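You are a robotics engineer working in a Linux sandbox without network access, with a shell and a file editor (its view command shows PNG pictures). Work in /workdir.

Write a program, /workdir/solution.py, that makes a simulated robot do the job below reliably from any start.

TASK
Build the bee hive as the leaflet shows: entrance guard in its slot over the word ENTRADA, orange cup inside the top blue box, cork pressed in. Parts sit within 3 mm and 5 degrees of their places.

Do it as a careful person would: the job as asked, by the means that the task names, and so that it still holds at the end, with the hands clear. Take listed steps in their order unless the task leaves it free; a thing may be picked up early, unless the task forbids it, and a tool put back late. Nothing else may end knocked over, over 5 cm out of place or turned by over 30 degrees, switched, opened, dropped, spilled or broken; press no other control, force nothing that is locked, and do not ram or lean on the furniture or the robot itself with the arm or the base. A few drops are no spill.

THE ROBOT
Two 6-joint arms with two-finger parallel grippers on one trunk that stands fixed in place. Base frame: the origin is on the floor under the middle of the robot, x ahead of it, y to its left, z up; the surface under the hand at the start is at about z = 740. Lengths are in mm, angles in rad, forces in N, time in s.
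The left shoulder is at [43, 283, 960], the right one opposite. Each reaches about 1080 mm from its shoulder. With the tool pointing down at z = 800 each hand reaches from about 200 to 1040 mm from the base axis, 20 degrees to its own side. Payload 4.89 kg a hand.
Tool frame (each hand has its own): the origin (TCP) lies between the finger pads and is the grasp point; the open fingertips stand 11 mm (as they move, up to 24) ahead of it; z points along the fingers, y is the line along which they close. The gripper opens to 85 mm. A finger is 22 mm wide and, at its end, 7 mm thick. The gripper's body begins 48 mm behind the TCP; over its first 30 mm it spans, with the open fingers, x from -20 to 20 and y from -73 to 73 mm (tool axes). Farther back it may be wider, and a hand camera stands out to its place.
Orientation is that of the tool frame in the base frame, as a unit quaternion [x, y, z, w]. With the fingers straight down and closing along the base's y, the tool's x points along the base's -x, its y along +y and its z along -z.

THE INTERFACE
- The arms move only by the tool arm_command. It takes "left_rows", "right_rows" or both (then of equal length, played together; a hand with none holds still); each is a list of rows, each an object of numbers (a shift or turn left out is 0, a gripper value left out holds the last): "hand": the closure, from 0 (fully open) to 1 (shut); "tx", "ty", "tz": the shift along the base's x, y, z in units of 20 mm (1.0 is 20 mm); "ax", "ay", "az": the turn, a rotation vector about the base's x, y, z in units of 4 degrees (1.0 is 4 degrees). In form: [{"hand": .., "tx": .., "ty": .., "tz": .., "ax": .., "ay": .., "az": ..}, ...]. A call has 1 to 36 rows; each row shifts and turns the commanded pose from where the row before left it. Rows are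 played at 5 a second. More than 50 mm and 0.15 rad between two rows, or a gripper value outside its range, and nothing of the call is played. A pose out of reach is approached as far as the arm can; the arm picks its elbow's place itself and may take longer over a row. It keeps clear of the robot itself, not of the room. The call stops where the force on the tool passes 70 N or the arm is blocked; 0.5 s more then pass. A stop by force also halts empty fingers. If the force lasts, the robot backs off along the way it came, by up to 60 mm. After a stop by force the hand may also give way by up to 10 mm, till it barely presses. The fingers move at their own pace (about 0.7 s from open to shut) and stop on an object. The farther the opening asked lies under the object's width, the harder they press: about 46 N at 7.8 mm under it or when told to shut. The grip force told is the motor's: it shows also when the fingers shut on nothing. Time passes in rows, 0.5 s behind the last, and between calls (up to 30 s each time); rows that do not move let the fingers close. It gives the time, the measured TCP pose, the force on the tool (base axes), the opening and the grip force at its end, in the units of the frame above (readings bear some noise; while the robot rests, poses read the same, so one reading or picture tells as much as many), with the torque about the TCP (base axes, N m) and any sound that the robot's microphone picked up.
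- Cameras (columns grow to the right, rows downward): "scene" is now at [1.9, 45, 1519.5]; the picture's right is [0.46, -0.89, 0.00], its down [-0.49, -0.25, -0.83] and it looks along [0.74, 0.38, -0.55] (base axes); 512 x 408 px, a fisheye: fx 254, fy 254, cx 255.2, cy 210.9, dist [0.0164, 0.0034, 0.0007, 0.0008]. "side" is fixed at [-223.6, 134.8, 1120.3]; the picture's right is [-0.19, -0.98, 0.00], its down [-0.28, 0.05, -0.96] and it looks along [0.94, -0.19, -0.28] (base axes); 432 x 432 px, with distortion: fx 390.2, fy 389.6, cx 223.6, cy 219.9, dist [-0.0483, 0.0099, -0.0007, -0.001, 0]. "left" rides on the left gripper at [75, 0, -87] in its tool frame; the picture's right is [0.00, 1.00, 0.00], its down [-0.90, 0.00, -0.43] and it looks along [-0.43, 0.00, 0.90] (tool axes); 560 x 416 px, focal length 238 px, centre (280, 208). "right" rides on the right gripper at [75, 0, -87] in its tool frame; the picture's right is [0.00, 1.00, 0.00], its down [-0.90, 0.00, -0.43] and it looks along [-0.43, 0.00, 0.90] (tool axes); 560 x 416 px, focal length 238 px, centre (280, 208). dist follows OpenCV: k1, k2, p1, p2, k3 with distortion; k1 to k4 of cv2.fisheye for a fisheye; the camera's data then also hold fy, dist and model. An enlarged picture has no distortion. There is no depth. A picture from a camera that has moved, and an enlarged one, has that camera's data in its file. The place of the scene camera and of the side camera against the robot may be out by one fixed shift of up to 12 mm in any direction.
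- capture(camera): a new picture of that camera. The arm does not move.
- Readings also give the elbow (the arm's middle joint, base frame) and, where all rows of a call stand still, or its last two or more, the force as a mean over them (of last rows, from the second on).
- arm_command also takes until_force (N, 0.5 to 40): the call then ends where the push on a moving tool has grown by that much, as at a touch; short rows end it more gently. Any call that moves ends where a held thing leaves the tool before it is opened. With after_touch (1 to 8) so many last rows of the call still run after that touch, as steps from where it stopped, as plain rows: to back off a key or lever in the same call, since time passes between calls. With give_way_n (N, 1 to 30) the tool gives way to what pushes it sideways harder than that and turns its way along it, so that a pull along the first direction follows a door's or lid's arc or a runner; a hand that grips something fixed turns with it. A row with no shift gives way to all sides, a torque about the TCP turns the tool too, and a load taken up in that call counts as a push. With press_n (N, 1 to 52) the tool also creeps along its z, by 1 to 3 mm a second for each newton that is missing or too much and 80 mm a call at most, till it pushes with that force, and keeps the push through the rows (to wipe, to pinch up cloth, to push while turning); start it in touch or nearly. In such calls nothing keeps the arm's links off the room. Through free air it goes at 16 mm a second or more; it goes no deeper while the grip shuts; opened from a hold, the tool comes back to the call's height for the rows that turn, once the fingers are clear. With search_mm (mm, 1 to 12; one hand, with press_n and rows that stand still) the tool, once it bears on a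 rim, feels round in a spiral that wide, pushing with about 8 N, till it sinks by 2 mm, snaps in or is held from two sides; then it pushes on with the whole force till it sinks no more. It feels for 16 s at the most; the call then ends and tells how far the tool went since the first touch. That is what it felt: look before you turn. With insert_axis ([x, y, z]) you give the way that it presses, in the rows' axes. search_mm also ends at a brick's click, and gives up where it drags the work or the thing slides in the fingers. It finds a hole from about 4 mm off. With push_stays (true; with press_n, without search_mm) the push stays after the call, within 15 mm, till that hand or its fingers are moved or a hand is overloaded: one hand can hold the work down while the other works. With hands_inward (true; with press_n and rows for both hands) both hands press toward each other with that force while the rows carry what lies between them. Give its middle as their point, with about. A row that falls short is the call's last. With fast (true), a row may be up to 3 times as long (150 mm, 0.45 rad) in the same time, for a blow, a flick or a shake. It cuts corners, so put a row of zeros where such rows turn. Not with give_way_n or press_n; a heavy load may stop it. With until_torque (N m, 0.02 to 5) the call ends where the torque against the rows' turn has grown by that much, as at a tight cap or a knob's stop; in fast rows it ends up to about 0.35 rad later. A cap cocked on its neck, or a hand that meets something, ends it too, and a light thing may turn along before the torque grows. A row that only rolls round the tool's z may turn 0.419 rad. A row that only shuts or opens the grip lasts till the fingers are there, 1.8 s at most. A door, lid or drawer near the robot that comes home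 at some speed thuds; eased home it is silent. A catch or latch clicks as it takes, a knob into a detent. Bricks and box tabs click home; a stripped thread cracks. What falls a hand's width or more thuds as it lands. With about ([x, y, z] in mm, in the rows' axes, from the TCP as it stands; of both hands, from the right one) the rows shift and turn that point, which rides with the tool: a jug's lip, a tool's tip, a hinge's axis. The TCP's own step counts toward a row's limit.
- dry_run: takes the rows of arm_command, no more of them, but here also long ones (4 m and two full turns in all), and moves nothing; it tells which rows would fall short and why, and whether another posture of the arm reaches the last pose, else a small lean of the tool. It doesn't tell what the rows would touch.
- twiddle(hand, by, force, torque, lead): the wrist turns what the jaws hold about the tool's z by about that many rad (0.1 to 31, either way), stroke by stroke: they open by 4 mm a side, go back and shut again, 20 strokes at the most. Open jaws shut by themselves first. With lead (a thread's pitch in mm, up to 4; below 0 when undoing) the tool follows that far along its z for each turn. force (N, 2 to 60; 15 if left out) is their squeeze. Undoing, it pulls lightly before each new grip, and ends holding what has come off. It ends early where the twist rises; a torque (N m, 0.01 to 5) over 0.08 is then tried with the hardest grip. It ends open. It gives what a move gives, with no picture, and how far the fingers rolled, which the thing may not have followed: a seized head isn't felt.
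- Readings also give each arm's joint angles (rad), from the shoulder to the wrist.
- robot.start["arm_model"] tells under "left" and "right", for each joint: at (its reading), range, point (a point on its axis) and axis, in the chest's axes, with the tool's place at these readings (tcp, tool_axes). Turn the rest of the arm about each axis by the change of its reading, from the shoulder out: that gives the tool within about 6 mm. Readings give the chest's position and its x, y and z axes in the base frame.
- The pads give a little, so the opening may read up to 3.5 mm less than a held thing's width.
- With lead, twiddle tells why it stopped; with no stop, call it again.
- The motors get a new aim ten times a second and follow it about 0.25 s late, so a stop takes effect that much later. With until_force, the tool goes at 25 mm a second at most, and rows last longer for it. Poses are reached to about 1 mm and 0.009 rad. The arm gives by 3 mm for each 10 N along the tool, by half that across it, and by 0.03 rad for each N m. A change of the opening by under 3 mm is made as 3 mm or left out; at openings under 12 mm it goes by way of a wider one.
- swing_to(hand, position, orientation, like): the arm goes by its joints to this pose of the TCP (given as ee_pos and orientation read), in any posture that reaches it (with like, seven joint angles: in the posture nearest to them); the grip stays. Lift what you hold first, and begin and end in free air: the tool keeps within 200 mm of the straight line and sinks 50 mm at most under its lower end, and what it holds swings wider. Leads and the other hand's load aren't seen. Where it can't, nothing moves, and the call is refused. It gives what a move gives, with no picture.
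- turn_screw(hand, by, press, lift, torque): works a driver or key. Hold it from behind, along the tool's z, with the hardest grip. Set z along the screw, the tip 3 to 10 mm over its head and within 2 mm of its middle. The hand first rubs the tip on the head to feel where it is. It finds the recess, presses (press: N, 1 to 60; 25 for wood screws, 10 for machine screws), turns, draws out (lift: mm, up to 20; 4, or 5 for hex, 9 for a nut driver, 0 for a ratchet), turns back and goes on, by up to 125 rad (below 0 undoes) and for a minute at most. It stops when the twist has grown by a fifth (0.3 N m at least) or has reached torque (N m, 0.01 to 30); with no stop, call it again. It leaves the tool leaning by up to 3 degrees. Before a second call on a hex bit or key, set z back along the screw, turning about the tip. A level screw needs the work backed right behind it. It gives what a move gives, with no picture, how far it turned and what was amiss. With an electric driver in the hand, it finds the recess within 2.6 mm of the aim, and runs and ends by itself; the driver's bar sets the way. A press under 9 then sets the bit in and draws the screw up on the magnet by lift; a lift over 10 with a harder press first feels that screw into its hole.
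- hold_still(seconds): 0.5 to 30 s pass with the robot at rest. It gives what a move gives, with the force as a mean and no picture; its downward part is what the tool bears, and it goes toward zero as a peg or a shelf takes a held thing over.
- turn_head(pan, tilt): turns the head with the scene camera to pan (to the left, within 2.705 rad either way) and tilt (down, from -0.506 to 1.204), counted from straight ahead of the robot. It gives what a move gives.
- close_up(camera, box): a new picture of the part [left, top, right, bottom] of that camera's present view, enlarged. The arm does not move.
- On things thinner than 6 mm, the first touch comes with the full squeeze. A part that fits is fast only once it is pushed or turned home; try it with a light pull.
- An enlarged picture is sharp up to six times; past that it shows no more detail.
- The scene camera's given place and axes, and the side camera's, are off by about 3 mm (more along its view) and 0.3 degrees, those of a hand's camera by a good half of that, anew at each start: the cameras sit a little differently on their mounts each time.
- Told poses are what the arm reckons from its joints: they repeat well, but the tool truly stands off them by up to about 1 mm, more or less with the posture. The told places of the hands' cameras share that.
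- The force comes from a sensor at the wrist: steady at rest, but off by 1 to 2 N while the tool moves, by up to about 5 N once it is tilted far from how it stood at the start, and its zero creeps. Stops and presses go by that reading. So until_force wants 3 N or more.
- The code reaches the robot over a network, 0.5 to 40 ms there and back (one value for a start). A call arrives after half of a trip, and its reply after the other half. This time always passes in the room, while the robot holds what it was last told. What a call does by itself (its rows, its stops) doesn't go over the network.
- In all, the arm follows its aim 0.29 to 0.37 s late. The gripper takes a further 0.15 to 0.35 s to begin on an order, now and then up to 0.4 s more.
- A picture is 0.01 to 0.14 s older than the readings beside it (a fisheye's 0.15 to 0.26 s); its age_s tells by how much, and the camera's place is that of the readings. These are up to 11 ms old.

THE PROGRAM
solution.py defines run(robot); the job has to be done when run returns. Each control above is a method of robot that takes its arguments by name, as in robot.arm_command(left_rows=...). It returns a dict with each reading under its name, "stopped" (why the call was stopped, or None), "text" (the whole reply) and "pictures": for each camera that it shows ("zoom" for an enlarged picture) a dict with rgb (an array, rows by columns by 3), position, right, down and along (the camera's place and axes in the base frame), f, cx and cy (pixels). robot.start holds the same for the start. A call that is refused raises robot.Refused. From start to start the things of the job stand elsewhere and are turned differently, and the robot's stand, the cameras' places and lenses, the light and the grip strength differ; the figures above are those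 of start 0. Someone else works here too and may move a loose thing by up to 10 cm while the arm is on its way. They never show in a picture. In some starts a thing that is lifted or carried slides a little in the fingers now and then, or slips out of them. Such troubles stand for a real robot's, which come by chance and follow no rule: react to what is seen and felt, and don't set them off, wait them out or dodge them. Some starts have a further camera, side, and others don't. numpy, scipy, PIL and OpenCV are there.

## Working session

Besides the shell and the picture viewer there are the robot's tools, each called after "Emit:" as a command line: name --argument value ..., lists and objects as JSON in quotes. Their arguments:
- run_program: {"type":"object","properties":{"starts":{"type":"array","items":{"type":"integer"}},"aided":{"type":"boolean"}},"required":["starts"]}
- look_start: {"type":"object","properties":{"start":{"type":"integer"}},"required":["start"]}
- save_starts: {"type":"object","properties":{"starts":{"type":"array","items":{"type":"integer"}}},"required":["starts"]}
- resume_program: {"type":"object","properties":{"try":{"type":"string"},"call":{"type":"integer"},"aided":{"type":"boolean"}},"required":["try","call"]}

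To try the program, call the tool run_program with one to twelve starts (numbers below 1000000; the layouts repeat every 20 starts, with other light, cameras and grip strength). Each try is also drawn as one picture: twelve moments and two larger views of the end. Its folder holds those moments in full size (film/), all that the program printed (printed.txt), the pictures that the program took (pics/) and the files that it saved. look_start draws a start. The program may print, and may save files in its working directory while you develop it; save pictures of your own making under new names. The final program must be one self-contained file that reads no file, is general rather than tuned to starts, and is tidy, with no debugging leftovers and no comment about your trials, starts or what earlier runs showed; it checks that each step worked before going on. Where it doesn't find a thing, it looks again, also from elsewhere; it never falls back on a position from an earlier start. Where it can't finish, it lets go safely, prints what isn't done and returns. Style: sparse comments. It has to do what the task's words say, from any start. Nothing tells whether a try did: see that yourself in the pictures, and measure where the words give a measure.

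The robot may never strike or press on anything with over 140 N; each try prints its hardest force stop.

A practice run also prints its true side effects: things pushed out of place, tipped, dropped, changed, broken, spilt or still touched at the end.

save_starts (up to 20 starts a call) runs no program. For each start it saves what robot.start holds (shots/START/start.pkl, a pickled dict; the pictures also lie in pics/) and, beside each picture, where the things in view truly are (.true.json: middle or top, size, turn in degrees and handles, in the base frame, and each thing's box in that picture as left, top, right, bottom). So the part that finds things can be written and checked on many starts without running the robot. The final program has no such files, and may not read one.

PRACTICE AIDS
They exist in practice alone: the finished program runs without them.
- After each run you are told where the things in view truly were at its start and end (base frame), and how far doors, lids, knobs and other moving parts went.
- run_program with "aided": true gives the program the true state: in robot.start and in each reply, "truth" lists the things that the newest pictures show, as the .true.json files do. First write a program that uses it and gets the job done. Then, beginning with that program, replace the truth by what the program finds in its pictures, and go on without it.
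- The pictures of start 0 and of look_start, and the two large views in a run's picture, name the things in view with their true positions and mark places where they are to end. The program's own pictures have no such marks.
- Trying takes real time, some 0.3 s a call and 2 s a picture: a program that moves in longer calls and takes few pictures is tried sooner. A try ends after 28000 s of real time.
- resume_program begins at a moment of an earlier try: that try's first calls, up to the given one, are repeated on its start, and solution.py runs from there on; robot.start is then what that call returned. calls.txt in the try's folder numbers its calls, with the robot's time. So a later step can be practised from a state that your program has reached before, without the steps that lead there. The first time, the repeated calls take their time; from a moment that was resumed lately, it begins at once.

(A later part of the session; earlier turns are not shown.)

```bash
cd /workdir && cat src/00_head.py src/10_shapes.py
```

```text
"""Builds the bee hive of the leaflet.

Parts are located by fitting edge models to camera pictures. A small planner picks a
hand, a grasp and a path that keep clear of everything seen. Every part is measured
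again in the hand before it is set down, and once more in its place afterwards.
"""
import collections
import functools
import itertools
import math

import cv2
import numpy as np
from scipy.optimize import least_squares
from scipy.spatial.transform import Rotation

X, Y, Z = np.eye(3)
HANDS = ("left", "right")


# ---------------------------------------------------------------- rigid motions

def frame(position=(0, 0, 0), rotation=None):
    pose = np.eye(4)
    pose[:3, 3] = position
    if rotation is not None:
        pose[:3, :3] = rotation
    return pose


def spin(vector):
    return cv2.Rodrigues(np.asarray(vector, float))[0]


def turn(axis, degrees):
    return frame(rotation=spin(axis * math.radians(degrees)))


def turn_vector(rotation):
    return Rotation.from_matrix(rotation).as_rotvec()


def inverse(pose):
    return frame(-pose[:3, :3].T @ pose[:3, 3], pose[:3, :3].T)


def carry(pose, points):
    return np.asarray(points, float) @ pose[:3, :3].T + pose[:3, 3]


def shifted(pose, shift):
    return frame(pose[:3, 3] + shift, pose[:3, :3])


def unit(vector):
    return vector / np.maximum(np.linalg.norm(vector, axis=-1, keepdims=True), 1e-9)


def heading(vector):
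    return math.degrees(math.atan2(vector[1], vector[0]))


def angle_between(a, b):
    return math.degrees(math.acos(np.clip(unit(a) @ unit(b), -1, 1)))


def difference(a, b):
    """Distance in mm and angle in degrees between two poses."""
    cosine = (np.trace(a[:3, :3].T @ b[:3, :3]) - 1) / 2
    return float(np.linalg.norm(a[:3, 3] - b[:3, 3])), math.degrees(math.acos(np.clip(cosine, -1, 1)))


def between(a, b, share):
    rotation = spin(turn_vector(b[:3, :3] @ a[:3, :3].T) * share) @ a[:3, :3]
    return frame(a[:3, 3] + share * (b[:3, 3] - a[:3, 3]), rotation)


# ---------------------------------------------------------------- part models
# A part's frame lies at the middle of its underside, z up, its front towards -y.

OUTER, INNER, SPIGOT = 62.0, 45.0, 7.0
LEVEL = np.eye(4)
Solid = collections.namedtuple("Solid", "axes half is_round bore")


class Shape:
    """Edges to see a thing by, solids to hide and to collide, and its ways of resting."""

    def __init__(self, name, spacing, height):
        self.name, self.spacing, self.height = name, spacing, height
        self.points, self.tangents, self.tags = np.zeros((0, 3)), np.zeros((0, 3)), np.zeros(0, "U6")
        self.solids, self.skin = [], np.zeros((0, 3))
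        self.rests, self.tumbles = [LEVEL], []
        self.twins = [LEVEL]
        self.lookalikes, self.near_likes = [LEVEL], []
        self.round = False

    def add(self, points, tangents, tag):
        self.points = np.vstack([self.points, points])
        self.tangents = np.vstack([self.tangents, np.broadcast_to(tangents, np.shape(points))])
        self.tags = np.append(self.tags, [tag] * len(points))

    def line(self, a, b, tag="edge", spacing=None):
        a, b = np.array(a, float), np.array(b, float)
        count = max(1, round(np.linalg.norm(b - a) / (spacing or self.spacing)) - 1)
        self.add(np.linspace(a, b, count + 2)[1:-1], unit(b - a), tag)

    def loop(self, corners, tag="edge", spacing=None):
        for a, b in zip(corners, corners[1:] + corners[:1]):
            self.line(a, b, tag, spacing)

    def rectangle(self, xs, ys, z, tag="edge"):
        self.loop([(xs[0], ys[0], z), (xs[1], ys[0], z), (xs[1], ys[1], z), (xs[0], ys[1], z)], tag)

    def posts(self, xs, ys, zs, tag="edge"):
        for x, y in itertools.product(xs, ys):
            self.line((x, y, zs[0]), (x, y, zs[1]), tag)

    def ring(self, radius, z, tag="edge", axes=LEVEL, count=32):
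        a = np.arange(count) * 2 * np.pi / count
        self.add(carry(axes, np.c_[radius * np.cos(a), radius * np.sin(a), np.full(count, z)]),
                 np.c_[-np.sin(a), np.cos(a), np.zeros(count)] @ axes[:3, :3].T, tag)

    def block(self, xs, ys, zs, axes=LEVEL, bore=0.0):
        ends = np.array([xs, ys, zs], float)
        self.solids.append(Solid(axes @ frame(ends.mean(1)), np.abs(ends[:, 1] - ends[:, 0]) / 2, False, bore))

    def drum(self, radius, zs, axes=LEVEL):
        half = np.array([radius, radius, (zs[1] - zs[0]) / 2])
        self.solids.append(Solid(axes @ frame(Z * sum(zs) / 2), half, True, 0.0))

    def paint(self, xs, ys, zs, axes=LEVEL):
        self.skin = np.vstack([self.skin, carry(axes, list(itertools.product(xs, ys, zs)))])

    def paint_round(self, radius, zs, count=12):
        for a in np.arange(count) * 2 * np.pi / count:
            self.paint([radius * math.cos(a)], [radius * math.sin(a)], zs)

    @property
    def middle(self):
        return Z * self.height / 2

    def radius(self):
        return float(np.linalg.norm(self.points - self.middle, axis=1).max())

    @property
    def small(self):
        return self.radius < 40

    def lowest(self, pose):
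        corners = np.array(list(itertools.product((-1, 1), repeat=3)))
        blocks = [carry(solid.axes, corners * solid.half) for solid in self.solids if not solid.is_round]
        return carry(pose, np.vstack([self.points, *blocks]))[:, 2].min()

    def outline(self, eye):
        """Edge points, their tangents and tags, with the sides of round solids as seen from eye."""
        points, tangents = [self.points], [self.tangents]
        for axes, half, is_round, _ in self.solids:
            if is_round:
                e = carry(inverse(axes), eye)
                spread = math.acos(min(1, half[0] / max(math.hypot(e[0], e[1]), 1e-6)))
                for a in math.atan2(e[1], e[0]) + np.array([-spread, spread]):
                    foot = np.array([half[0] * math.cos(a), half[0] * math.sin(a), 0])
                    points.append(carry(axes, foot + np.outer(np.linspace(-0.7, 0.7, 5), half[2] * Z)))
                    tangents.append(np.tile(axes[:3, 2], (5, 1)))
        points = np.vstack(points)
        return points, np.vstack(tangents), np.append(self.tags, ["edge"] * (len(points) - len(self.tags)))


def add_walls(shape, foot):
    top, outer, inner = shape.height, (-OUTER, OUTER), (-INNER, INNER)
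    shape.rectangle(outer, outer, top)
    shape.rectangle(inner, inner, top)
    shape.posts(outer, outer, (foot, top))
    for side in (-1, 1):
        shape.block(outer, (side * INNER, side * OUTER), (foot, top))
        shape.block((side * INNER, side * OUTER), outer, (foot, top))
    for quarter in range(4):
        shape.paint(np.linspace(-53, 35, 6), [53.5], [top], turn(Z, 90 * quarter))


def base_shape():
    shape = Shape("base", 8, 31)
    add_walls(shape, 22)
    shape.rectangle((-44.8, 44.8), (-44.8, 44.8), 22)
    shape.loop([(-61.6, -62, 22), (-61.6, -96.8, 22), (61.6, -96.8, 22), (61.6, -62, 22)])
    shape.rectangle((-61.8, 61.8), (-97, 61.8), 0, "weak")
    shape.posts((-61.8, 61.8), (-97,), (0, 22))
    shape.block((-61.6, 61.6), (-96.8, 61.6), (0, 22))
    shape.paint(np.linspace(-52, 52, 5), [-70], [22])
    shape.paint([-52, 52], [-88], [22])
    shape.lookalikes = [turn(Z, 90 * k) for k in range(4)]
    return shape


def box_shape(name, height, floor, hole):
    shape = Shape(name, 8, height)
    add_walls(shape, SPIGOT)
    shape.rectangle((-OUTER, OUTER), (-OUTER, OUTER), SPIGOT, "weak")
    shape.rectangle((-44.6, 44.6), (-44.6, 44.6), floor, "weak")
    shape.rectangle((-43, 43), (-43, 43), 0, "weak")
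    shape.ring(hole, floor, count=20)
    shape.block((-44, 44), (-44, 44), (0, floor), bore=hole)
    for x, y in itertools.product((-1, 1), (-1, 1)):
        shape.line((x * INNER, y * INNER, height), (x * OUTER, y * INNER, height), "seam", 3)
    for quarter in range(4):
        shape.paint(np.linspace(-45, 45, 3), [OUTER], [15, height - 8], turn(Z, 90 * quarter))
        shape.paint(np.linspace(-53, 35, 4), [53.5], [SPIGOT], turn(Z, 90 * quarter))
    shape.twins = [LEVEL, turn(Z, 180)]
    shape.lookalikes = [LEVEL, turn(Z, 90)]
    return with_tumbles(shape, 90)


def resting(shape, rotation):
    """The pose in which a shape, so turned, lies on z = 0 with its middle over the origin."""
    pose = rotation @ frame(-shape.middle)
    return shifted(pose, -Z * shape.lowest(pose))


def with_tumbles(shape, period):
    """Adds the ways in which a fallen part may lean; its looks repeat after period degrees."""
    for tilt in range(0, 181, 15):
        count = max(1, round(period / 15 * math.sin(math.radians(tilt))))
        shape.tumbles += [resting(shape, turn(X, tilt) @ turn(Z, period * k / count)) for k in range(count)]
    return shape


def yellow_shape():
    shape = box_shape("yellow box", 52, 9, 32)
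    wall, back, front, top = -OUTER, -OUTER - 5.2, -OUTER - 8, 37
    for k in (-1, 1):
        shape.loop([(k * 25, wall, top), (k * 25, front, top), (k * 14, front, top), (k * 14, back, top),
                    (k * 21, back, top), (k * 21, wall, top)], "rail", 2.5)
        shape.line((k * 25, front, 9), (k * 25, front, top), "rail", 4)
        shape.line((k * 14, front, 12), (k * 14, front, top), "rail", 4)
        shape.block((k * 25, k * 21), (front, wall), (9, top))
        shape.block((k * 25, k * 14), (front, back), (9, top))
    shape.line((-25, front, 9), (25, front, 9), "rail", 5)
    shape.ring(4.9, 0, "rail", frame((0, wall, 29)) @ turn(X, 90), 8)
    shape.block((-25, 25), (front, wall), (9, 12))
    shape.twins = [LEVEL]
    shape.lookalikes = [turn(Z, 90 * k) for k in range(4)]
    return shape


def blue_shape():
    shape = box_shape("blue box", 42, 12, 19)
    for k in (-1, 1):
        shape.rectangle((k * 28, k * 36), (-28, 28), 12)
    return shape


def lid_shape():
    shape = Shape("lid", 8, 40)
    plate = (-63.7, 63.7)
    shape.rectangle(plate, plate, 23)
    shape.rectangle(plate, plate, 7.6, "weak")
    shape.block(plate, plate, (7.6, 23), bore=7.9)
    shape.block((-44, 44), (-44, 44), (0, 7.6), bore=7.9)
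    shape.ring(7.9, 23, count=28)
    for k in (-1, 1):
        cleat = (k * 36.4, k * 51.5), (-53.3, 53.3)
        shape.rectangle(*cleat, 39.9)
        shape.rectangle(*cleat, 23, "weak")
        shape.block(*cleat, (23, 39.9))
        shape.paint([k * 44], np.linspace(-44, 44, 5), [39.9])
        shape.paint([k * 20], np.linspace(-50, 50, 5), [23])
        shape.paint([k * 55], np.linspace(-50, 50, 5), [7.6])
        shape.paint([k * 63.7], np.linspace(-50, 50, 3), [15])
        shape.paint(np.linspace(-50, 50, 3), [k * 63.7], [15])
    shape.rectangle((-44, 44), (-44, 44), 0.5, "weak")
    shape.twins = [LEVEL, turn(Z, 180)]
    return with_tumbles(shape, 180)


def round_rests(shape, radius):
    shape.round = True
    shape.rests = [LEVEL, frame(Z * radius) @ turn(X, 90) @ frame(-shape.middle),
                   frame(Z * shape.height) @ turn(X, 180)]
    shape.twins = [turn(Z, 15 * k) for k in range(24)]
    with_tumbles(shape, 1)


def cup_shape():
    shape = Shape("cup", 3, 26)
    shape.ring(18, 26)
    shape.ring(14.9, 26)
    shape.ring(18, 0.3, "weak")
    shape.drum(18, (0.3, 26))
    shape.paint_round(16.5, [26])
    shape.paint_round(18, [7, 19])
    shape.paint_round(10, [0.3], 6)
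    round_rests(shape, 18)
    return shape


def cork_shape():
    shape = Shape("cork", 3, 28)
    shape.ring(11.1, 27.9, "weak")
    shape.ring(11.95, 26.8)
    shape.ring(11.95, 9.7, "weak")
    shape.ring(7.7, 0.8, "weak", count=20)
    shape.drum(11.95, (9.7, 26.8))
    shape.drum(11.1, (20, 27.9))
    shape.drum(7.7, (0.8, 9.7))
    shape.paint_round(7, [27.9], 8)
    shape.paint_round(12, [17], 10)
    shape.paint_round(4, [0.8], 4)
    round_rests(shape, 12)
    return shape


def guard_shape():
    shape = Shape("guard", 3, 44)
    for y in (-2, 2):
        shape.loop([(-20, y, 44), (20, y, 44), (20, y, 2.4), (17.6, y, 0), (-17.6, y, 0), (-20, y, 2.4)])
        shape.paint([-14, -5, 5, 14], [y], [6, 17, 28, 38])
    for k in (-1, 1):
        for y in (-2, 2):
            shape.line((k * 20, y, 2.4), (k * 17.6, y, 0), spacing=0.9)
        shape.line((k * 20, -2, 44), (k * 20, 2, 44), spacing=1.3)
    shape.paint([-14, -5, 5, 14], [0], [44])
    shape.block((-20, 20), (-2, 2), (2.4, 44))
    shape.block((-17.6, 17.6), (-2, 2), (0, 44))
    spout = frame((0, -2, 18)) @ turn(X, 90)
    shape.ring(5.5, 16, axes=spout, count=16)
    shape.drum(5.5, (0, 16), spout)
    shape.near_likes = [frame(shape.middle) @ turn(Z, flip) @ turn(Y, 90 * k) @ frame(-shape.middle)
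                        for flip in (0, 180) for k in range(4)]
    # It leans on its spout and one edge of the plate, or lies on its back.
    tilts = [turn(X, 38), turn(X, -90), turn(X, 128), turn(X, 42.2) @ turn(Y, 90), turn(X, 42.2) @ turn(Y, -90)]
    shape.rests = [resting(shape, tilt) for tilt in tilts]
    shape.tumbles = shape.rests + [resting(shape, turn(X, tilt) @ turn(Y, 90 * k)) for tilt in (-55, -25, 5) for k in range(4)]
    return shape


def block_shape():
    shape = Shape("parts block", 7, 17)
    shape.rectangle((-35, 35), (-55, 55), 17)
    shape.rectangle((-35, 35), (-55, 55), 0, "weak")
    shape.rectangle((-21, 21), (26, 30), 17)
    shape.ring(8.6, 17, axes=frame((0, -28, 0)), count=12)
    shape.block((-35, 35), (-55, 55), (0, 17))
    shape.paint([-25, 0, 25], [-46, -8, 12, 44], [17])
    shape.lookalikes = [LEVEL, turn(Z, 180)]
    return shape


def leaflet_shape():
    shape = Shape("leaflet", 16, 265)
    board = frame((0, -96, 0)) @ turn(X, -27.5)
    shape.loop([tuple(carry(board, c)) for c in ((-210, 0, 0), (210, 0, 0), (210, 0, 297), (-210, 0, 297))])
    shape.block((-210, 210), (0, 3), (0, 297), board)
    shape.block((-210, 210), (-93, 96), (0, 1.5))
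    return shape


BASE, YELLOW, BLUE, LID = base_shape(), yellow_shape(), blue_shape(), lid_shape()
GREEN = box_shape("green box", 52, 9, 24)
CUP, CORK, GUARD = cup_shape(), cork_shape(), guard_shape()
BLOCK, LEAFLET = block_shape(), leaflet_shape()
POST = Shape("unknown thing", 1, 170)
POST.drum(26, (0, 170))


class Solids:
    """The solids of several placed shapes, for tests of sight and of distance."""

    def __init__(self, placed):
        solids = [solid for shape, _ in placed for solid in shape.solids]
        poses = np.reshape([pose @ solid.axes for shape, pose in placed for solid in shape.solids], (-1, 4, 4))
        self.centre, self.axes = poses[:, :3, 3].copy(), poses[:, :3, :3].copy()
        self.half = np.reshape([solid.half for solid in solids], (-1, 3))
        self.is_round = np.array([solid.is_round for solid in solids], bool)
        self.bore = np.array([solid.bore for solid in solids])

    def cast(self, points, rays, grow):
        """How far along each ray, as a share of it, the first solid begins; 1 where there is none."""
        start = (points - self.centre[:, None]) @ self.axes
        ray = rays @ self.axes
        ray[np.abs(ray) < 1e-9] = 1e-9
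        half = self.half[:, None] + grow
        a, b = (-half - start) / ray, (half - start) / ray
        near, far = np.minimum(a, b).max(2), np.maximum(a, b).min(2)
        if self.is_round.any():
            p, d = start[self.is_round, :, :2], ray[self.is_round, :, :2]
            dd, pd = (d * d).sum(2), (p * d).sum(2)
            chord = np.sqrt(np.maximum(pd * pd - dd * ((p * p).sum(2) - half[self.is_round, :, 0] ** 2), 0))
            near[self.is_round] = np.maximum(near[self.is_round], (-pd - chord) / dd)
            far[self.is_round] = np.minimum(far[self.is_round], (-pd + chord) / dd)
        hit = (near < far) & (far > 0)
        i, j = np.nonzero(hit & (self.bore > 0)[:, None])
        ends = [start[i, j, :2] + np.maximum(share[i, j, None], 0) * ray[i, j, :2] for share in (near, far)]
        hit[i, j] = np.linalg.norm(ends, axis=2).max(0) > self.bore[i] - grow
        return np.where(hit, near, 1).min(0, initial=1)

    def hide(self, points, eye, grow=-0.15):
        return self.cast(points, eye - points, grow) < 1

    def sink(self, points, level):
        """How far points can sink till they meet a solid or the level."""
        depth = points[:, 2] - level
        return depth * self.cast(points, np.outer(depth, (1e-4, 1e-4, -1)), 0)

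    def gaps(self, spheres, limit=60.0):
        """How far each sphere (x, y, z, radius) is from the nearest solid, up to limit."""
        points, radii = spheres[:, :3], spheres[:, 3]
        reach = np.linalg.norm(self.half, axis=1)[:, None] + radii + limit
        squared = (self.centre ** 2).sum(1)[:, None] + (points ** 2).sum(1) - 2 * self.centre @ points.T
        solid, sphere = np.nonzero(squared < reach ** 2)
        local = np.einsum("ni,nij->nj", points[sphere] - self.centre[solid], self.axes[solid])
        out = np.abs(local) - self.half[solid]
        is_round, bore, off_axis = self.is_round[solid], self.bore[solid], np.hypot(local[:, 0], local[:, 1])
        out[is_round, 0] = (off_axis - self.half[solid, 0])[is_round]
        out[is_round, 1] = -1e3
        out[:, 0] = np.maximum(out[:, 0], np.where(bore > 0, bore - off_axis, -1e3))
        distance = np.linalg.norm(np.maximum(out, 0), axis=1) + np.minimum(out.max(1), 0)
        gaps = np.full(len(spheres), float(limit))
        np.minimum.at(gaps, sphere, distance - radii[sphere])
        return gaps

    def room_for(self, shape, pose):
        """How near a shape comes to these solids; below zero where it would be inside them."""
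        cores = [np.r_[solid.axes[:3, 3], solid.half.min()] for solid in shape.solids if not solid.bore]
        return self.gaps(moved(pose, np.vstack([balls(shape.points, 0), cores]))).min()


def balls(points, radius):
    points = np.reshape(np.array(list(points), float), (-1, 3))
    return np.c_[points, np.full(len(points), float(radius))]


def moved(pose, spheres):
    return np.c_[carry(pose, spheres[:, :3]), spheres[:, 3]]
```

```bash
cd /workdir && cat src/20_vision.py
```

```text
# ---------------------------------------------------------------- vision

# Colours against the table's: log red/green and log green/blue, their spread, and
# the span of log brightness.
TINTS = {
    BASE: ((-0.03, 0.11), 0.06, (0.0, 9)),
    YELLOW: ((-0.03, 0.70), 0.17, (-9, 9)),
    GREEN: ((-0.72, 0.0), 0.20, (-9, 9)),
    BLUE: ((-0.60, -0.60), 0.20, (-9, 9)),
    LID: ((0.46, -0.19), 0.14, (-9, 9)),
    CUP: ((0.24, 0.33), 0.13, (-9, 9)),
    CORK: ((-0.03, 0.115), 0.05, (-0.7, 9)),
    GUARD: ((-0.22, -0.21), 0.10, (-0.2, 9)),
    BLOCK: ((0.01, -0.07), 0.08, (-9, -0.17)),
    LEAFLET: ((-0.23, -0.22), 0.10, (0.0, 9)),
}


def log_colours(rgb):
    level = np.log(cv2.GaussianBlur(rgb.astype(np.float32), (0, 0), 0.9) + 6)
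    return np.dstack([level[..., 0] - level[..., 1], level[..., 1] - level[..., 2], level[..., 1]])


def sample(image, pixels):
    pixels = np.asarray(pixels, np.float32)
    return cv2.remap(image, pixels[..., 0], pixels[..., 1], cv2.INTER_LINEAR, borderMode=cv2.BORDER_REPLICATE)


def camera_pose(picture):
    axes = Rotation.from_matrix(np.c_[picture["right"], picture["down"], picture["along"]])
    return frame(picture["position"], axes.as_matrix())


class View:
    """One picture with its camera; spheres are the robot's own pieces that may be in the way."""

    def __init__(self, picture, correction=LEVEL, spheres=np.zeros((0, 4))):
        self.pose = camera_pose(picture) @ correction
        self.f, self.centre = picture["f"], np.array([picture["cx"], picture["cy"]]) - 0.5
        self.size, self.spheres, self.likenesses = 2 * self.centre + 1, spheres, {}
        if "rgb" in picture:
            self.size = np.array(picture["rgb"].shape[1::-1])
            self.rgb = picture["rgb"]  #D
            self.image = cv2.GaussianBlur(picture["rgb"].astype(np.float32), (0, 0), 0.7)
            self.colours = log_colours(picture["rgb"])
            self.glare = np.clip((self.image[..., :2] - 212) / 28, 0, 1)

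    def table_colour(self, middle):
        """The commonest brown round a point of the table."""
        offsets = np.arange(-300, 301, 5.0)
        points = middle + np.dstack([*np.meshgrid(offsets, offsets), np.zeros((len(offsets),) * 2)])
        colours, glare = (sample(image, self.project(points))[self.in_frame(points)] for image in (self.colours, self.glare))
        weights = (colours[:, 2] > 3.8) * (1.05 - glare[:, 0]) * colours[:, 0] * colours[:, 1]
        counts, a, b = np.histogram2d(*colours[:, :2].T, [52, 65], [[0.06, 0.58], [0.05, 0.70]], weights=weights)
        i, j = np.unravel_index(cv2.GaussianBlur(counts, (0, 0), 2).argmax(), counts.shape)
        return np.array([a[i], b[j]]) + 0.005

    def balance(self, brown):
        """Makes all colours relative to the table's."""
        self.brown = brown  #D
        self.colours -= np.float32([*brown, 0])
        table = np.linalg.norm(self.colours[..., :2], axis=2) < 0.04
        self.colours[..., 2] -= np.median(self.colours[table, 2]) if table.mean() > 0.02 else 4.7
        return self

    @property
    def eye(self):
        return self.pose[:3, 3]

    def project(self, points):
        local = (np.asarray(points, float) - self.eye) @ self.pose[:3, :3]
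        return self.f * local[..., :2] / np.maximum(local[..., 2:], 1.0) + self.centre

    def scale(self, point):
        """Pixels to the mm at a point."""
        return self.f / max((point - self.eye) @ self.pose[:3, 2], 1.0)

    def in_frame(self, points, border=3):
        pixels = self.project(points)
        return (pixels > border).all(-1) & (pixels < self.size - 1 - border).all(-1)

    def shows(self, points, others):
        """Which points lie in the picture, not behind other things or the robot."""
        shown = self.in_frame(points) & ~others.hide(points, self.eye, -0.05)
        if len(self.spheres):
            rays, centres = points - self.eye, self.spheres[:, :3] - self.eye
            depth = unit(rays) @ centres.T
            miss = (centres ** 2).sum(1) - depth ** 2
            ahead = (depth > 0) & (depth < np.linalg.norm(rays, axis=1)[:, None])
            shown &= ~(ahead & (miss < (self.spheres[:, 3] + 0.4) ** 2)).any(1)
        return shown

    def edges(self, shape, pose, others):
        """Model edge points in sight: place, pixel, normal in the picture, tag; and the share in sight."""
        eye = carry(inverse(pose), self.eye)
        points, tangents, tags = shape.outline(eye)
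        facing = ~own_solids(shape).hide(points, eye)
        points, tangents, tags = carry(pose, points[facing]), tangents[facing] @ pose[:3, :3].T, tags[facing]
        keep = self.shows(points, others)
        points, pixels = points[keep], self.project(points[keep])
        normals = unit(self.project(points + 0.1 * tangents[keep]) - pixels)[:, ::-1] * [1, -1]
        return points, pixels, normals, tags[keep], float(keep.mean())

    def likeness(self, shape):
        """From 0 to 1: how much each pixel looks like the shape. Shade deepens a paint, glare bleaches it."""
        if shape not in self.likenesses:
            tint, spread, (dark, bright) = TINTS[shape]
            tint, hue, light = np.float32(tint), self.colours[..., :2], self.colours[..., 2]
            depth = np.clip(hue @ tint / (tint @ tint), 1, 1 if shape in (GUARD, LEAFLET, BLOCK) else 2)
            miss = depth[..., None] * tint - hue
            miss -= np.clip(miss, 0, self.glare * np.float32([0.3, 0.1 + 0.3 * tint[1].clip(0)]))
            lit = np.clip(np.minimum(light - dark, bright - light) / 0.15 + 0.5, 0, 1)
            self.likenesses[shape] = np.exp(-(miss ** 2).sum(2) / (spread * depth) ** 2 / 2) * lit
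        return self.likenesses[shape]

    def likeness_at(self, shape, points):
        return float(sample(self.likeness(shape), self.project(points)[None]).mean())

    def likeness_round(self, shape, pose):
        """How much the picture looks like a shape just outside the shape's outline."""
        hull = cv2.convexHull(np.float32(self.project(carry(pose, shape.points))))[:, 0]
        hull = np.vstack([hull, hull[:1]])
        length = np.r_[0, np.linalg.norm(np.diff(hull, axis=0), axis=1).cumsum()]
        ring = np.array([np.interp(np.linspace(0, length[-1], 40), length, axis) for axis in hull.T]).T
        ring += unit(ring - ring.mean(0)) * (2 + 2.5 * self.scale(pose[:3, 3]))
        return float(sample(self.likeness(shape), ring[None]).mean())

    def profiles(self, pixels, normals, reach):
        """Colours across edges at half-pixel steps, averaged along them."""
        steps = np.arange(-reach - 1, reach + 1.01, 0.5)
        across = pixels[:, None] + steps[:, None] * normals[:, None]
        along = (normals[:, ::-1] * [1, -1])[:, None]
        return steps, sum(sample(self.image, across + k * along) for k in (-1.5, -0.5, 0.5, 1.5)) / 4

    def steps_near(self, pixels, normals, reach):
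        """Offsets and weights of the strongest colour steps across each edge point."""
        steps, profile = self.profiles(pixels, normals, reach)
        slope = np.linalg.norm(profile[:, 2:] - profile[:, :-2], axis=2)
        a, b, c = slope[:, :-2], slope[:, 1:-1], slope[:, 2:]
        offsets = steps[2:-2] + 0.25 * (a - c) / np.minimum(a - 2 * b + c, -1e-6)
        weights = np.where((b >= a) & (b > c), np.clip((b - 2.0) / 4, 0, 1) * b ** 0.3 / 2, 0)
        best = np.argsort(-weights, axis=1)[:, :4]
        return np.take_along_axis(offsets, best, 1), np.take_along_axis(weights, best, 1)


def own_solids(shape, cache={}):
    if shape not in cache:
        cache[shape] = Solids([(shape, LEVEL)])
    return cache[shape]


def lit_skin(shape, pose, eye):
    """Points of a shape's surface that face both the eye and the sky."""
    solids, up = own_solids(shape), pose[2, :3]
    skin = shape.skin[solids.gaps(balls(shape.skin - up, 0), 1) < -0.3]
    return skin[~solids.hide(skin, carry(inverse(pose), eye)) & ~solids.hide(skin, 1000 * up, -1.5)]


class Fit:
    """A pose and how well a picture bears it out."""

    def __init__(self, view, shape, pose, others):
        self.shape, self.pose, self.expected, self.favour = shape, pose, False, 1.0
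        self.possible = not shape.small or others.room_for(shape, pose) > -5.5
        _, pixels, normals, tags, self.in_sight = view.edges(shape, pose, others)
        self.edge = self.colour = self.spill = self.evidence = self.rails = 0.0
        if len(pixels) < 8:
            self.in_sight = 0.0
            return
        tolerance = max(1.0, 0.35 * view.scale(pose[:3, 3]))
        offsets, weights = view.steps_near(pixels, normals, 2 * tolerance + 1)
        support = np.minimum(weights * 1.5, 1) * np.exp(-(offsets / tolerance) ** 4 / 2)
        hit = support.max(1)
        self.rails = float((hit[tags == "rail"] - 0.5).sum())
        seam = tags == "seam"
        if seam.any():
            steps, profile = view.profiles(pixels[seam], normals[seam], 2 + tolerance)
            shade = np.log(profile.sum(2) + 10)
            dip = np.minimum(shade[:, 0], shade[:, -1]) - shade[:, np.abs(steps) <= tolerance].min(1)
            hit[seam] = np.clip(dip / 0.05, 0, 1)
        crowd = np.exp(-((pixels[:, None] - pixels) ** 2).sum(2) / 4).sum(1)
        weight = np.where(tags == "weak", 0.4, 1.0) / crowd
        self.edge = float(np.average(hit, weights=np.where(seam, 1e-6, weight)))
        self.evidence = float(((hit - 0.6) * weight).sum()) * 1.25
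        skin = carry(pose, lit_skin(shape, pose, view.eye))
        skin = skin[view.shows(skin, others)]
        if len(skin):
            self.colour = view.likeness_at(shape, skin)
        if shape in (GUARD, CORK):
            self.spill = view.likeness_round(shape, pose)
            self.colour *= 1 - self.spill

    @property
    def good(self):
        return (self.possible and self.in_sight > 0.25 and self.edge > 0.55
                and (self.colour > 0.3 or self.expected and self.crisp))

    @property
    def sure(self):
        return self.good and self.edge + 0.15 * self.colour > 0.76

    @property
    def crisp(self):
        """The edges alone leave no doubt, whatever the shade does to the colour."""
        return self.in_sight > 0.25 and self.edge > 0.82

    @property
    def certain(self):
        return self.good and self.edge > 0.85 and self.in_sight > 0.5 and self.spill < 0.15

    @property
    def merit(self):
        if not self.good:
            return self.edge + self.colour - 100
        trust = 1.15 if self.expected else self.favour * min(1.0, 0.4 + self.colour)
        return (self.evidence + 5) * trust * (1 - self.spill)


def refine(view, shape, pose, others, slack, reach, axes=np.eye(3)):
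    """Pulls a pose onto the picture's edges within reach mm.

    slack is how far it may be off in mm and degrees along and about the three axes.
    """
    prior = np.diag(1 / np.r_[slack[:3], np.radians(slack[3:])] ** 2)
    total = np.zeros(6)
    scale = view.scale(carry(pose, shape.middle))
    finest = max(0.8, 0.25 * scale)
    widths = np.maximum(np.array([0.55, 0.3, 0.12, 0]) * min(reach * scale, 60), finest)
    for width, next_width in zip(widths, [*widths[1:], finest]):
        points, pixels, normals, tags, _ = view.edges(shape, pose, others)
        if len(points) < 8:
            break
        middle = carry(pose, shape.middle)
        offsets, weights = view.steps_near(pixels, normals, 2 * width + 1)
        weights *= np.select([tags == "seam", tags == "weak"], [0, 0.4], 1)[:, None]
        local = (points - view.eye) @ view.pose[:3, :3]
        pull = np.c_[normals, -(normals * local[:, :2]).sum(1) / local[:, 2]] * view.f / local[:, 2:]
        pull = pull @ view.pose[:3, :3].T
        jacobian = np.c_[pull @ axes, np.cross(points - middle, pull) @ axes]
        step = np.zeros(6)
        for sigma in np.geomspace(width, next_width, 5):
            trust = weights * np.exp(-((offsets - (jacobian @ step)[:, None]) / sigma) ** 2 / 2)
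            mass = trust.sum(1) + 1e-9
            weighted = jacobian.T * mass / (mass + 0.25) / (sigma ** 2 + finest ** 2)
            step = np.linalg.solve(weighted @ jacobian + prior,
                                   weighted @ ((trust * offsets).sum(1) / mass) - prior @ total)
        total += step
        pose = frame(middle + axes @ step[:3], spin(axes @ step[3:])) @ frame(-middle) @ pose
    return Fit(view, shape, pose, others)


FREE_SLACK = np.array([8, 8, 8, 6, 6, 8])


def flat_slack(rise=0.5):
    return np.array([15, 15, rise, 0.1, 0.1, 15])


def best_reading(view, fit, others):
    """Of the turns of a part that look nearly the same, the one that the picture speaks for."""
    fits = [fit] + [Fit(view, fit.shape, fit.pose @ other, others) for other in fit.shape.lookalikes[1:]]
    return max(fits, key=lambda f: f.merit + 1.5 * (f is fit))


def match_near(view, shape, spot, others, span, rise=0.5, fallen=False):
    """Searches all turns and ways of resting within span mm of a spot on a level surface."""
    cell = max(1.0, shape.radius / (18 if fallen else 32))
    middle = spot + shape.middle
    zoom = min(1.0, 1 / (cell * view.scale(middle)))
    pitch = max(1, round(1.5 * cell * zoom * view.scale(middle)))
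    far = math.ceil(span * view.scale(middle) * zoom / pitch)
    half = int(1.7 * shape.radius * view.scale(middle) * zoom) + far * pitch + 4
    corner = view.project(middle) - half / zoom
    grid = np.dstack(np.meshgrid(*[np.arange(2 * half + 1)] * 2)) / zoom + corner
    blur = max(0.3, 0.45 / zoom)
    chip = sample(cv2.GaussianBlur(view.image, (0, 0), blur), grid)
    tint = sample(cv2.GaussianBlur(view.likeness(shape), (0, 0), blur), grid)
    gx, gy = (cv2.Sobel(chip, cv2.CV_32F, *order) / 8 for order in ((1, 0), (0, 1)))
    strength = np.sqrt((gx * gx + gy * gy).sum(2))
    response = []
    for a in np.arange(12) * np.pi / 12:
        across = np.linalg.norm(gx * math.cos(a) + gy * math.sin(a), axis=2)
        across = np.float32((across / (strength + 1e-3)) ** 4 * across / (across + 9))
        response.append(cv2.GaussianBlur(cv2.dilate(across, np.ones((pitch + 1 - pitch % 2,) * 2)), (0, 0), 0.7))
    response = np.array(response)
    shifts = np.array(list(itertools.product(range(-far, far + 1), repeat=2))) * pitch

    def cells(pixels):
        index = np.clip(np.rint((pixels - corner) * zoom).astype(int)[:, None] + shifts, 0, 2 * half)
        return index[..., 1], index[..., 0]

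    found, nothing = [], Solids([])
    for rest in shape.tumbles if fallen else shape.rests:
        if shape.round:
            yaws = [0] if abs(rest[2, 2]) > 0.99 else range(0, 360, 15)
        elif fallen:
            yaws = range(0, 360, 12)
        else:
            yaws = np.arange(0, 360 // (len(shape.twins) * len(shape.lookalikes)), 12 if shape is GUARD else 4.5)
        for yaw in np.add.outer(yaws, [0, 90, 180, 270] if shape is BASE else [0]).ravel():
            pose = frame(spot) @ turn(Z, yaw) @ rest
            _, pixels, normals, tags, _ = view.edges(shape, pose, nothing)
            skin = lit_skin(shape, pose, view.eye)
            if len(pixels) < 8 or not len(skin):
                continue
            use = (tags != "seam") & (tags != "rail")
            bins = np.rint(np.arctan2(normals[use, 1], normals[use, 0]) * 12 / np.pi).astype(int) % 12
            score = response[(bins[:, None], *cells(pixels[use]))].mean(0)
            score *= 0.3 + tint[cells(view.project(carry(pose, skin)))].mean(0)
            found.append((score.max(), pose, shifts[score.argmax()] / zoom))
    fits = []
    for _, pose, shift in sorted(found, key=lambda f: -f[0])[:30 if fallen else 12 if shape is GUARD else 5]:
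        centre = carry(pose, shape.middle)
        ray = view.pose[:3, :3] @ np.r_[(view.project(centre) + shift - view.centre) / view.f, 1]
        pose = shifted(pose, view.eye + ray * (centre - view.eye)[2] / ray[2] - centre)
        reach = max(2.5 * cell, 3 / view.scale(middle))
        if fallen:
            pose = refine(view, shape, pose, others, 2 * FREE_SLACK, reach).pose
        fits.append(refine(view, shape, pose, others, FREE_SLACK if fallen else flat_slack(rise), reach))
    if fits and fallen:
        best = max(fits, key=lambda f: f.merit)
        fits += [refine(view, shape, best.pose @ other, others, FREE_SLACK, reach) for other in shape.near_likes]
    return max((best_reading(view, fit, others) for fit in fits), key=lambda f: f.merit, default=None)


def search(view, shape, others, level, centre, span, rise=0.5, count=1, fallen=False):
    """Looks for a shape at centre and within span mm of it; if it has fallen, also aslant or on other things."""
    spots = [np.r_[centre[:2], level]] if span < 300 and view.in_frame(centre) else []
    if fallen and spots:
        around = centre + np.array(list(itertools.product((-12, 12), (-12, 12), [25])))
        heights = np.r_[centre[2] - shape.height / 2, around[:, 2] - others.sink(around, level)]
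        for height in np.sort(heights):
            if height > spots[-1][2] + 6:
                ray = centre - view.eye
                spots.append(centre + ray * (height + shape.height / 3 - centre[2]) / ray[2] - Z * shape.height / 3)
    if span:
        cell = max(3.0, shape.radius / 12)
        offsets = np.arange(-span, span + 1, cell)
        table = np.dstack([*np.meshgrid(centre[0] + offsets, centre[1] + offsets), np.full((len(offsets),) * 2, level)])
        spots += tinted_spots(view, shape, others, table, cell)[:count + (1 if fallen else 4)]
        if fallen:
            heights = np.float32([400 - others.sink(row + 400 * Z, level) for row in table])
            heights = cv2.dilate(heights, np.ones((1 if shape.small else 13,) * 2))
            tops = tinted_spots(view, shape, others, table + heights[..., None] * Z, cell)
            spots += [spot for spot in tops if spot[2] > level + 4][:count + 1]
    fits = [match_near(view, shape, spot, others, 0.5 * shape.radius + 8, rise, fallen) for spot in spots]
    fits = [fit for fit in fits if fit and fit.good and is_borne(shape, fit.pose, others, level, 4 + 2 * rise + 6 * fallen)]
    if fallen:
        fits = [fit for fit in fits if not shape.small or others.room_for(shape, fit.pose) < 6]
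        for fit in fits:
            fit.favour = 0.85
    return sorted(fits, key=lambda f: -f.merit * f.colour)


def is_borne(shape, pose, others, level, slack):
    """Whether a shape would touch the table or another thing, and be inside neither."""
    return abs(min(others.room_for(shape, pose), shape.lowest(pose) - level)) < slack


def tinted_spots(view, shape, others, ground, cell):
    """Points of a grid over which a picture has a patch of the shape's colour, the strongest first."""
    points = ground + 0.6 * shape.height * Z
    tint = sample(view.likeness(shape), view.project(points)) * view.in_frame(points, 0)
    busy = np.flatnonzero(tint > 0.05)
    for chunk in np.array_split(busy, len(busy) // 3000 + 1):
        tint.flat[chunk[others.hide(points.reshape(-1, 3)[chunk], view.eye, 5.0)]] = 0
    sigma = 0.5 * shape.radius / cell
    blob = cv2.GaussianBlur(tint, (0, 0), sigma)
    least = max(0.05, 0.25 * blob.max())
    if shape.small:
        blob, least = blob - 2.3 * cv2.GaussianBlur(tint, (0, 0), 2.5 * sigma), 0.012
    peaks = np.argwhere((blob >= cv2.dilate(blob, np.ones((2 * round(1.5 * sigma) + 1,) * 2))) & (blob > least))
    return [ground[i, j] for i, j in sorted(peaks, key=lambda p: -blob[tuple(p)])]


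def find_leaflet(views, near):
    """The stand of the leaflet near a point of the table: white inside its rim and not outside."""
    rim, along = LEAFLET.points[::2], LEAFLET.tangents[::2]
    inward = rim.mean(0) - rim
    inward = unit(inward - along * (inward * along).sum(1, keepdims=True))
    best = (0.0, near, heading(near) - 90)
    for step, count, turns in ((24, 20, 12), (8, 5, 4), (2.5, 4, 4)):
        _, centre, middle_yaw = best
        offsets = np.arange(-count, count + 1) * step
        spots = centre + np.array(list(itertools.product(offsets, offsets, [0])))
        whites = [cv2.GaussianBlur(v.likeness(LEAFLET), (0, 0), 0.4 * step * v.scale(near)) for v in views]
        best = (0.0, centre, middle_yaw)
        for yaw in middle_yaw + np.arange(-turns, turns + 1) * step / 4:
            inside, outside = (carry(turn(Z, yaw), rim + k * (0.7 * step + 2) * inward) + spots[:, None] for k in (1, -1))
            score = sum(((sample(white, v.project(inside)) - sample(white, v.project(outside))) * v.in_frame(outside)).mean(1)
                        for v, white in zip(views, whites))
            best = max(best, (score.max(), spots[score.argmax()], yaw), key=lambda b: b[0])
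    return frame(best[1]) @ turn(Z, best[2]) if best[0] > 0.25 else None
```

```bash
cd /workdir && cat src/40_arm.py src/50_hand.py src/60_world.py
```

```text
# ---------------------------------------------------------------- kinematics

class Arm:
    """Closed-form kinematics of one arm, elbow up, in its own six angles."""

    def __init__(self, start, hand):
        model = start["arm_model"][hand]
        point, axis = np.array(model["point"]), np.array(model["axis"])
        self.root = point[0] + start["chest position"]
        across = unit(axis[1])
        flat = point - np.outer(point @ across, across)
        self.upper, self.fore = np.linalg.norm(flat[3] - flat[1]), np.linalg.norm(flat[4] - flat[3])
        self.offset = (point[6] - point[0]) @ across
        self.fore_offset = (point[4] - point[0]) @ across
        self.wrist = abs((point[6] - point[5]) @ axis[5])
        self.tool = abs((np.array(model["tcp"]) - point[5]) @ axis[6])
        self.roll_limit = model["range"][6][1] - 0.07

    def solve(self, pose):
        """Angles for a tool pose and the reach to spare in mm (below 0: out of reach)."""
        along = pose[:3, 2]
        centre = pose[:3, 3] - self.tool * along - self.root
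        swing = math.atan2(centre[1], centre[0]) - math.asin(self.offset / max(math.hypot(*centre[:2]), 250))
        out = np.array([math.cos(swing), math.sin(swing), 0])
        across = np.array([-out[1], out[0], 0])
        pitch = math.atan2(along @ out, -along[2])
        link = out * math.cos(pitch) + Z * math.sin(pitch)
        r, h = (centre - self.wrist * link) @ out, (centre - self.wrist * link)[2]
        span = math.hypot(r, h)
        bend = math.acos(np.clip((span ** 2 - self.upper ** 2 - self.fore ** 2) / (2 * self.upper * self.fore), -1, 1))
        rise = math.atan2(h, r) + math.atan2(self.fore * math.sin(bend), self.upper + self.fore * math.cos(bend))
        lean = math.asin(np.clip(along @ across, -1, 1))
        roll = math.atan2(pose[:3, 1] @ link, -pose[:3, 0] @ link)
        spare = min(self.upper + self.fore - span, span - 240, 500 * (self.roll_limit - abs(roll)),
                    500 * (1.15 - abs(lean)), 500 * (1.35 - abs(pitch)))
        return np.array([swing, rise, bend, pitch, lean, roll]), spare

    def place(self, angles):
        """Tool pose, and the arm's links as spheres (x, y, z, radius)."""
        swing, rise, bend, pitch, lean, roll = angles
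        out = np.array([math.cos(swing), math.sin(swing), 0])
        across = np.array([-out[1], out[0], 0])

        def ray(angle):
            return out * math.cos(angle) + Z * math.sin(angle)

        elbow = self.root + self.upper * ray(rise) + self.fore_offset * across
        first = elbow + self.fore * ray(rise - bend)
        second = first + (self.offset - self.fore_offset) * across
        link = ray(pitch)
        along = ray(pitch - math.pi / 2) * math.cos(lean) + across * math.sin(lean)
        x = -link * math.cos(roll) - np.cross(along, link) * math.sin(roll)
        third = second + self.wrist * link
        pose = frame(third + self.tool * along, np.c_[x, np.cross(along, x), along])
        beyond = unit(first - second)
        links = np.vstack([np.linspace(elbow, first, 8), np.linspace(first + 20 * beyond, second, 4),
                           np.linspace(second - 20 * link, third, 4)])
        return pose, balls(links, 48)



DOWN = frame(rotation=np.diag([-1.0, 1.0, -1.0]))
OPEN = 85.0
HOUSING = np.vstack([balls(itertools.product([-10, 10], [-22, -7, 7, 22], [-60]), 12),
                     balls(itertools.product([0], [-18, 0, 18], [-73]), 20),
                     balls(itertools.product([0], [-40, -20, 0, 20, 40], [-92]), 20),
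                     balls(itertools.product([0], [0], range(-112, -311, -33)), 40),
                     balls([(-42, 0, -102)], 17)])
CAMERA = np.vstack([balls([(80, 0, -99)], 22), balls([(52, 0, -104)], 16)])


def fingertip(opening):
    """How far the fingertips stand ahead of the TCP."""
    return math.sqrt(57.15 ** 2 - (opening / 2 - 4.9) ** 2) - 32.3


def pads(opening):
    half, tip = opening / 2, fingertip(opening)
    return np.vstack([balls(itertools.product([-7.8, -2.6, 2.6, 7.8], [-half - 3.5, half + 3.5], [tip - 3.3]), 3.5),
                      balls(itertools.product([-4.5, 4.5], [-half - 7, half + 7], tip - np.array([12, 21, 30])), 7)])


def knuckles(opening):
    half, tip = opening / 2, fingertip(opening)
    outer = np.linspace((0, half + 22, tip - 48), (0, 52 + 0.1 * opening, -64 - 0.3 * opening), 4)
    inner = np.linspace((0, half + 9, tip - 43), (0, 14, -58), 4)
    one = np.vstack([balls(outer + k * 4 * X, 11) for k in (-1, 1)] + [balls(inner + k * 11 * X, 8) for k in (-1, 1)]
                    + [balls([(0, half + 12, tip - 42)], 11)])
    return np.vstack([one, one * [1, -1, 1, 1]])


# ---------------------------------------------------------------- one hand

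class Trouble(Exception):
    """A step went wrong in a way that calls for a fresh look."""


class Hand:
    def __init__(self, robot, readings, name):
        self.robot, self.readings, self.name = robot, readings, name
        self.arm = Arm(readings, name)
        self.lens = {key: value for key, value in readings["pictures"][name].items() if key != "rgb"}
        self.mount = inverse(self.pose) @ camera_pose(self.lens)
        self.correction, self.base = LEVEL, None
        self.park = frame((420, 470 if name == "left" else -470, 1090)) @ DOWN
        self.load, self.hold, self.width, self.snapped = None, None, None, False

    @property
    def pose(self):
        return frame(self.readings[self.name + "_ee_pos"],
                     Rotation.from_quat(self.readings[self.name + "_orientation"]).as_matrix())

    @property
    def force(self):
        return np.array(self.readings[self.name + "_ft_force"])

    @property
    def opening(self):
        return float(np.clip(self.readings[self.name + "_finger_gap"], 0, OPEN))

    def grips(self, width):
        return width - 4 < self.opening < width + 2.5 and self.readings[self.name + "_grip_force"] > 4

    def command(self, rows, **options):
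        """Plays rows; tells whether they ran to their end."""
        reply = self.robot.arm_command(**{self.name + "_rows": rows}, **options)
        self.readings.update(reply)
        self.snapped |= "snap" in str(reply.get("heard"))
        if reply["stopped"] and "as much as was asked" not in reply["stopped"]: trace("STOP", self.name, reply["stopped"][:110], self.force, self.pose[:3, 3], reply["time"])  #D
        return not reply["stopped"]

    def follow(self, poses, step=40.0, **options):
        rows, at = [], self.pose
        for pose in poses:
            distance, angle = difference(at, pose)
            count = max(1, math.ceil(distance / step), math.ceil(angle / 7.5))
            change = np.r_[(pose[:3, 3] - at[:3, 3]) / 20, np.degrees(turn_vector(pose[:3, :3] @ at[:3, :3].T)) / 4]
            rows += [dict(zip(("tx", "ty", "tz", "ax", "ay", "az"), (change / count).tolist()))] * count
            at = pose
        return all(self.command(rows[k:k + 36], **options) for k in range(0, len(rows), 36))

    def rise(self, height, step=12.0):
        return self.follow([shifted(self.pose, height * Z)], step)

    def set_opening(self, opening):
        self.command([{"hand": float(np.clip(1 - opening / OPEN, 0, 1))}] * 3)

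    def let_go(self, opening):
        self.set_opening(opening)
        self.load = None

    def in_the_way(self, tool):
        return moved(tool, np.vstack([pads(self.opening), knuckles(self.opening), HOUSING[:11]]))

    def preview(self, tool):
        """The view that the camera would have, without its picture."""
        view = View(self.lens, spheres=self.in_the_way(tool))
        view.pose = tool @ self.mount @ self.correction
        return view

    def look(self, point=None, radius=None):
        """A picture, enlarged round a point if one is given, and the tool's pose for it."""
        if point is None:
            picture = self.robot.capture(camera=self.name)["pictures"][self.name]
        else:
            view = self.preview(self.pose)
            half = np.minimum(max(radius * view.scale(point), 40) * view.size / view.size[1], view.size / 2)
            middle = np.clip(view.project(point), half, view.size - half)
            box = [round(float(edge)) for edge in (*(middle - half), *(middle + half))]
            picture = self.robot.close_up(camera=self.name, box=box)["pictures"]["zoom"]
        tool = camera_pose(picture) @ inverse(self.mount)
        view = View(picture, self.correction, self.in_the_way(tool))
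        view.tool = tool
        if self.load:
            self.load.pose = tool @ self.hold
        return view


# ---------------------------------------------------------------- what stands where

class Thing:
    def __init__(self, shape):
        self.shape, self.pose = shape, None
        self.placed = self.lost = self.fallen = self.front_seen = False
        self.not_at, self.vetted, self.seen_by = [], LEVEL, None

    @property
    def middle(self):
        return carry(self.pose, self.shape.middle)


class World:
    def __init__(self):
        self.level = 740.0
        self.things = [Thing(shape) for shape in (YELLOW, GREEN, BLUE, BLUE, LID, BASE, LEAFLET, BLOCK, CUP, CORK, GUARD)]
        self.posts, self.ground, self.brink = [], np.zeros((0, 3)), np.zeros((0, 2))
        self.head_error = np.zeros(3)

    def all(self, shape):
        return [thing for thing in self.things if thing.shape is shape]

    def one(self, shape):
        return self.all(shape)[0]

    @property
    def centre(self):
        """The middle of the work: the base, or the table ahead of the robot till the base is found."""
        base = self.one(BASE)
        return np.array([750.0, 0, self.level]) if base.pose is None else base.pose[:3, 3]

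    def placed(self, *without):
        return [(t.shape, t.pose) for t in self.things if t.pose is not None and t not in without]

    def solids(self, *without):
        return Solids(self.placed(*without))

    def find(self, thing, views):
        """Searches pictures of the whole table for a thing."""
        if thing.shape is LEAFLET:
            thing.pose = find_leaflet(views, self.centre)
            return
        others = self.solids(thing)
        rise = 2 if self.head_error.any() else 5
        fits = [fit for view in views for fallen in {False, thing.fallen}
                for fit in search(view, thing.shape, others, self.level, self.centre, 640, rise, 2, fallen)
                if all(np.linalg.norm(fit.pose[:3, 3] - spot) > 30 for spot in thing.not_at)]
        fit = max(fits, key=lambda f: f.merit * f.colour, default=None)
        thing.front_seen = bool(fit) and fit.rails > 5
        trace("find", thing.shape.name, fit)  #D
        thing.pose = fit and fit.pose

    def move_base(self, pose):
        """Takes a better measure of the base; the first one also shows the error of the head camera."""
        base = self.one(BASE)
        if not self.head_error.any():
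            self.head_error = pose[:3, 3] - base.pose[:3, 3]
            for thing in self.things:
                if thing.pose is not None:
                    thing.pose = self.on_table(thing.shape, shifted(thing.pose, self.head_error * [1, 1, thing.shape is not LEAFLET]))
        base.pose = pose

    def on_table(self, shape, pose):
        rest = max(shape.rests, key=lambda r: r[2, :3] @ pose[2, :3])
        return shifted(pose, Z * (self.level + rest[2, 3] - pose[2, 3]))

    def slack(self, shape, pose):
        """How far off a pose may be: more where the thing does not simply lie on the table."""
        tilt = min(angle_between(rest[2, :3], pose[2, :3]) for rest in shape.rests)
        return flat_slack(0.8) if tilt < 2 and abs(shape.lowest(pose) - self.level) < 3.5 else FREE_SLACK / 2

    def inland(self, point):
        """How far a point is from the table's edge and from unknown things."""
        return np.linalg.norm(self.brink - point[:2], axis=1).min(initial=500)

    def map_table(self, views):
        """Notes where the table is free, and where something unknown stands on it."""
        cell, offsets = 10.0, np.arange(-700, 701, 10.0)
        base = self.one(BASE).pose[:3, 3]
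        points = np.dstack([*np.meshgrid(base[0] + offsets, base[1] + offsets), np.full((len(offsets),) * 2, self.level)])
        bare, seen = np.zeros((2, *points.shape[:2]), bool)
        for view in views:
            colours = sample(view.colours, view.project(points))
            bare |= view.in_frame(points) & (np.linalg.norm(colours[..., :2], axis=2) < 0.11) & (colours[..., 2] > -0.7)
            seen |= view.in_frame(points)
        known, solids = np.zeros_like(bare), self.solids()
        for row, line in zip(known, points):
            row[:] = solids.hide(line + Z, views[0].eye, 7.0)

        def morph(mask, operation, size):
            disc = cv2.getStructuringElement(cv2.MORPH_ELLIPSE, (2 * round(size / cell / 2) + 1,) * 2)
            return cv2.morphologyEx(mask.astype(np.uint8), operation, disc) > 0

        free = morph(bare | known, cv2.MORPH_OPEN, 20)
        unknown = morph(morph(free, cv2.MORPH_CLOSE, 140) & seen & ~free, cv2.MORPH_OPEN, 20)
        self.posts = [(POST, frame(point)) for point in points[::2, ::2][unknown[::2, ::2]]]
        free = morph(free, cv2.MORPH_CLOSE, 20) & ~unknown
        self.brink = points[morph(free, cv2.MORPH_DILATE, 20) & ~free][:, :2]
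        self.ground = points[::3, ::3][morph(free, cv2.MORPH_ERODE, 100)[::3, ::3]]
```

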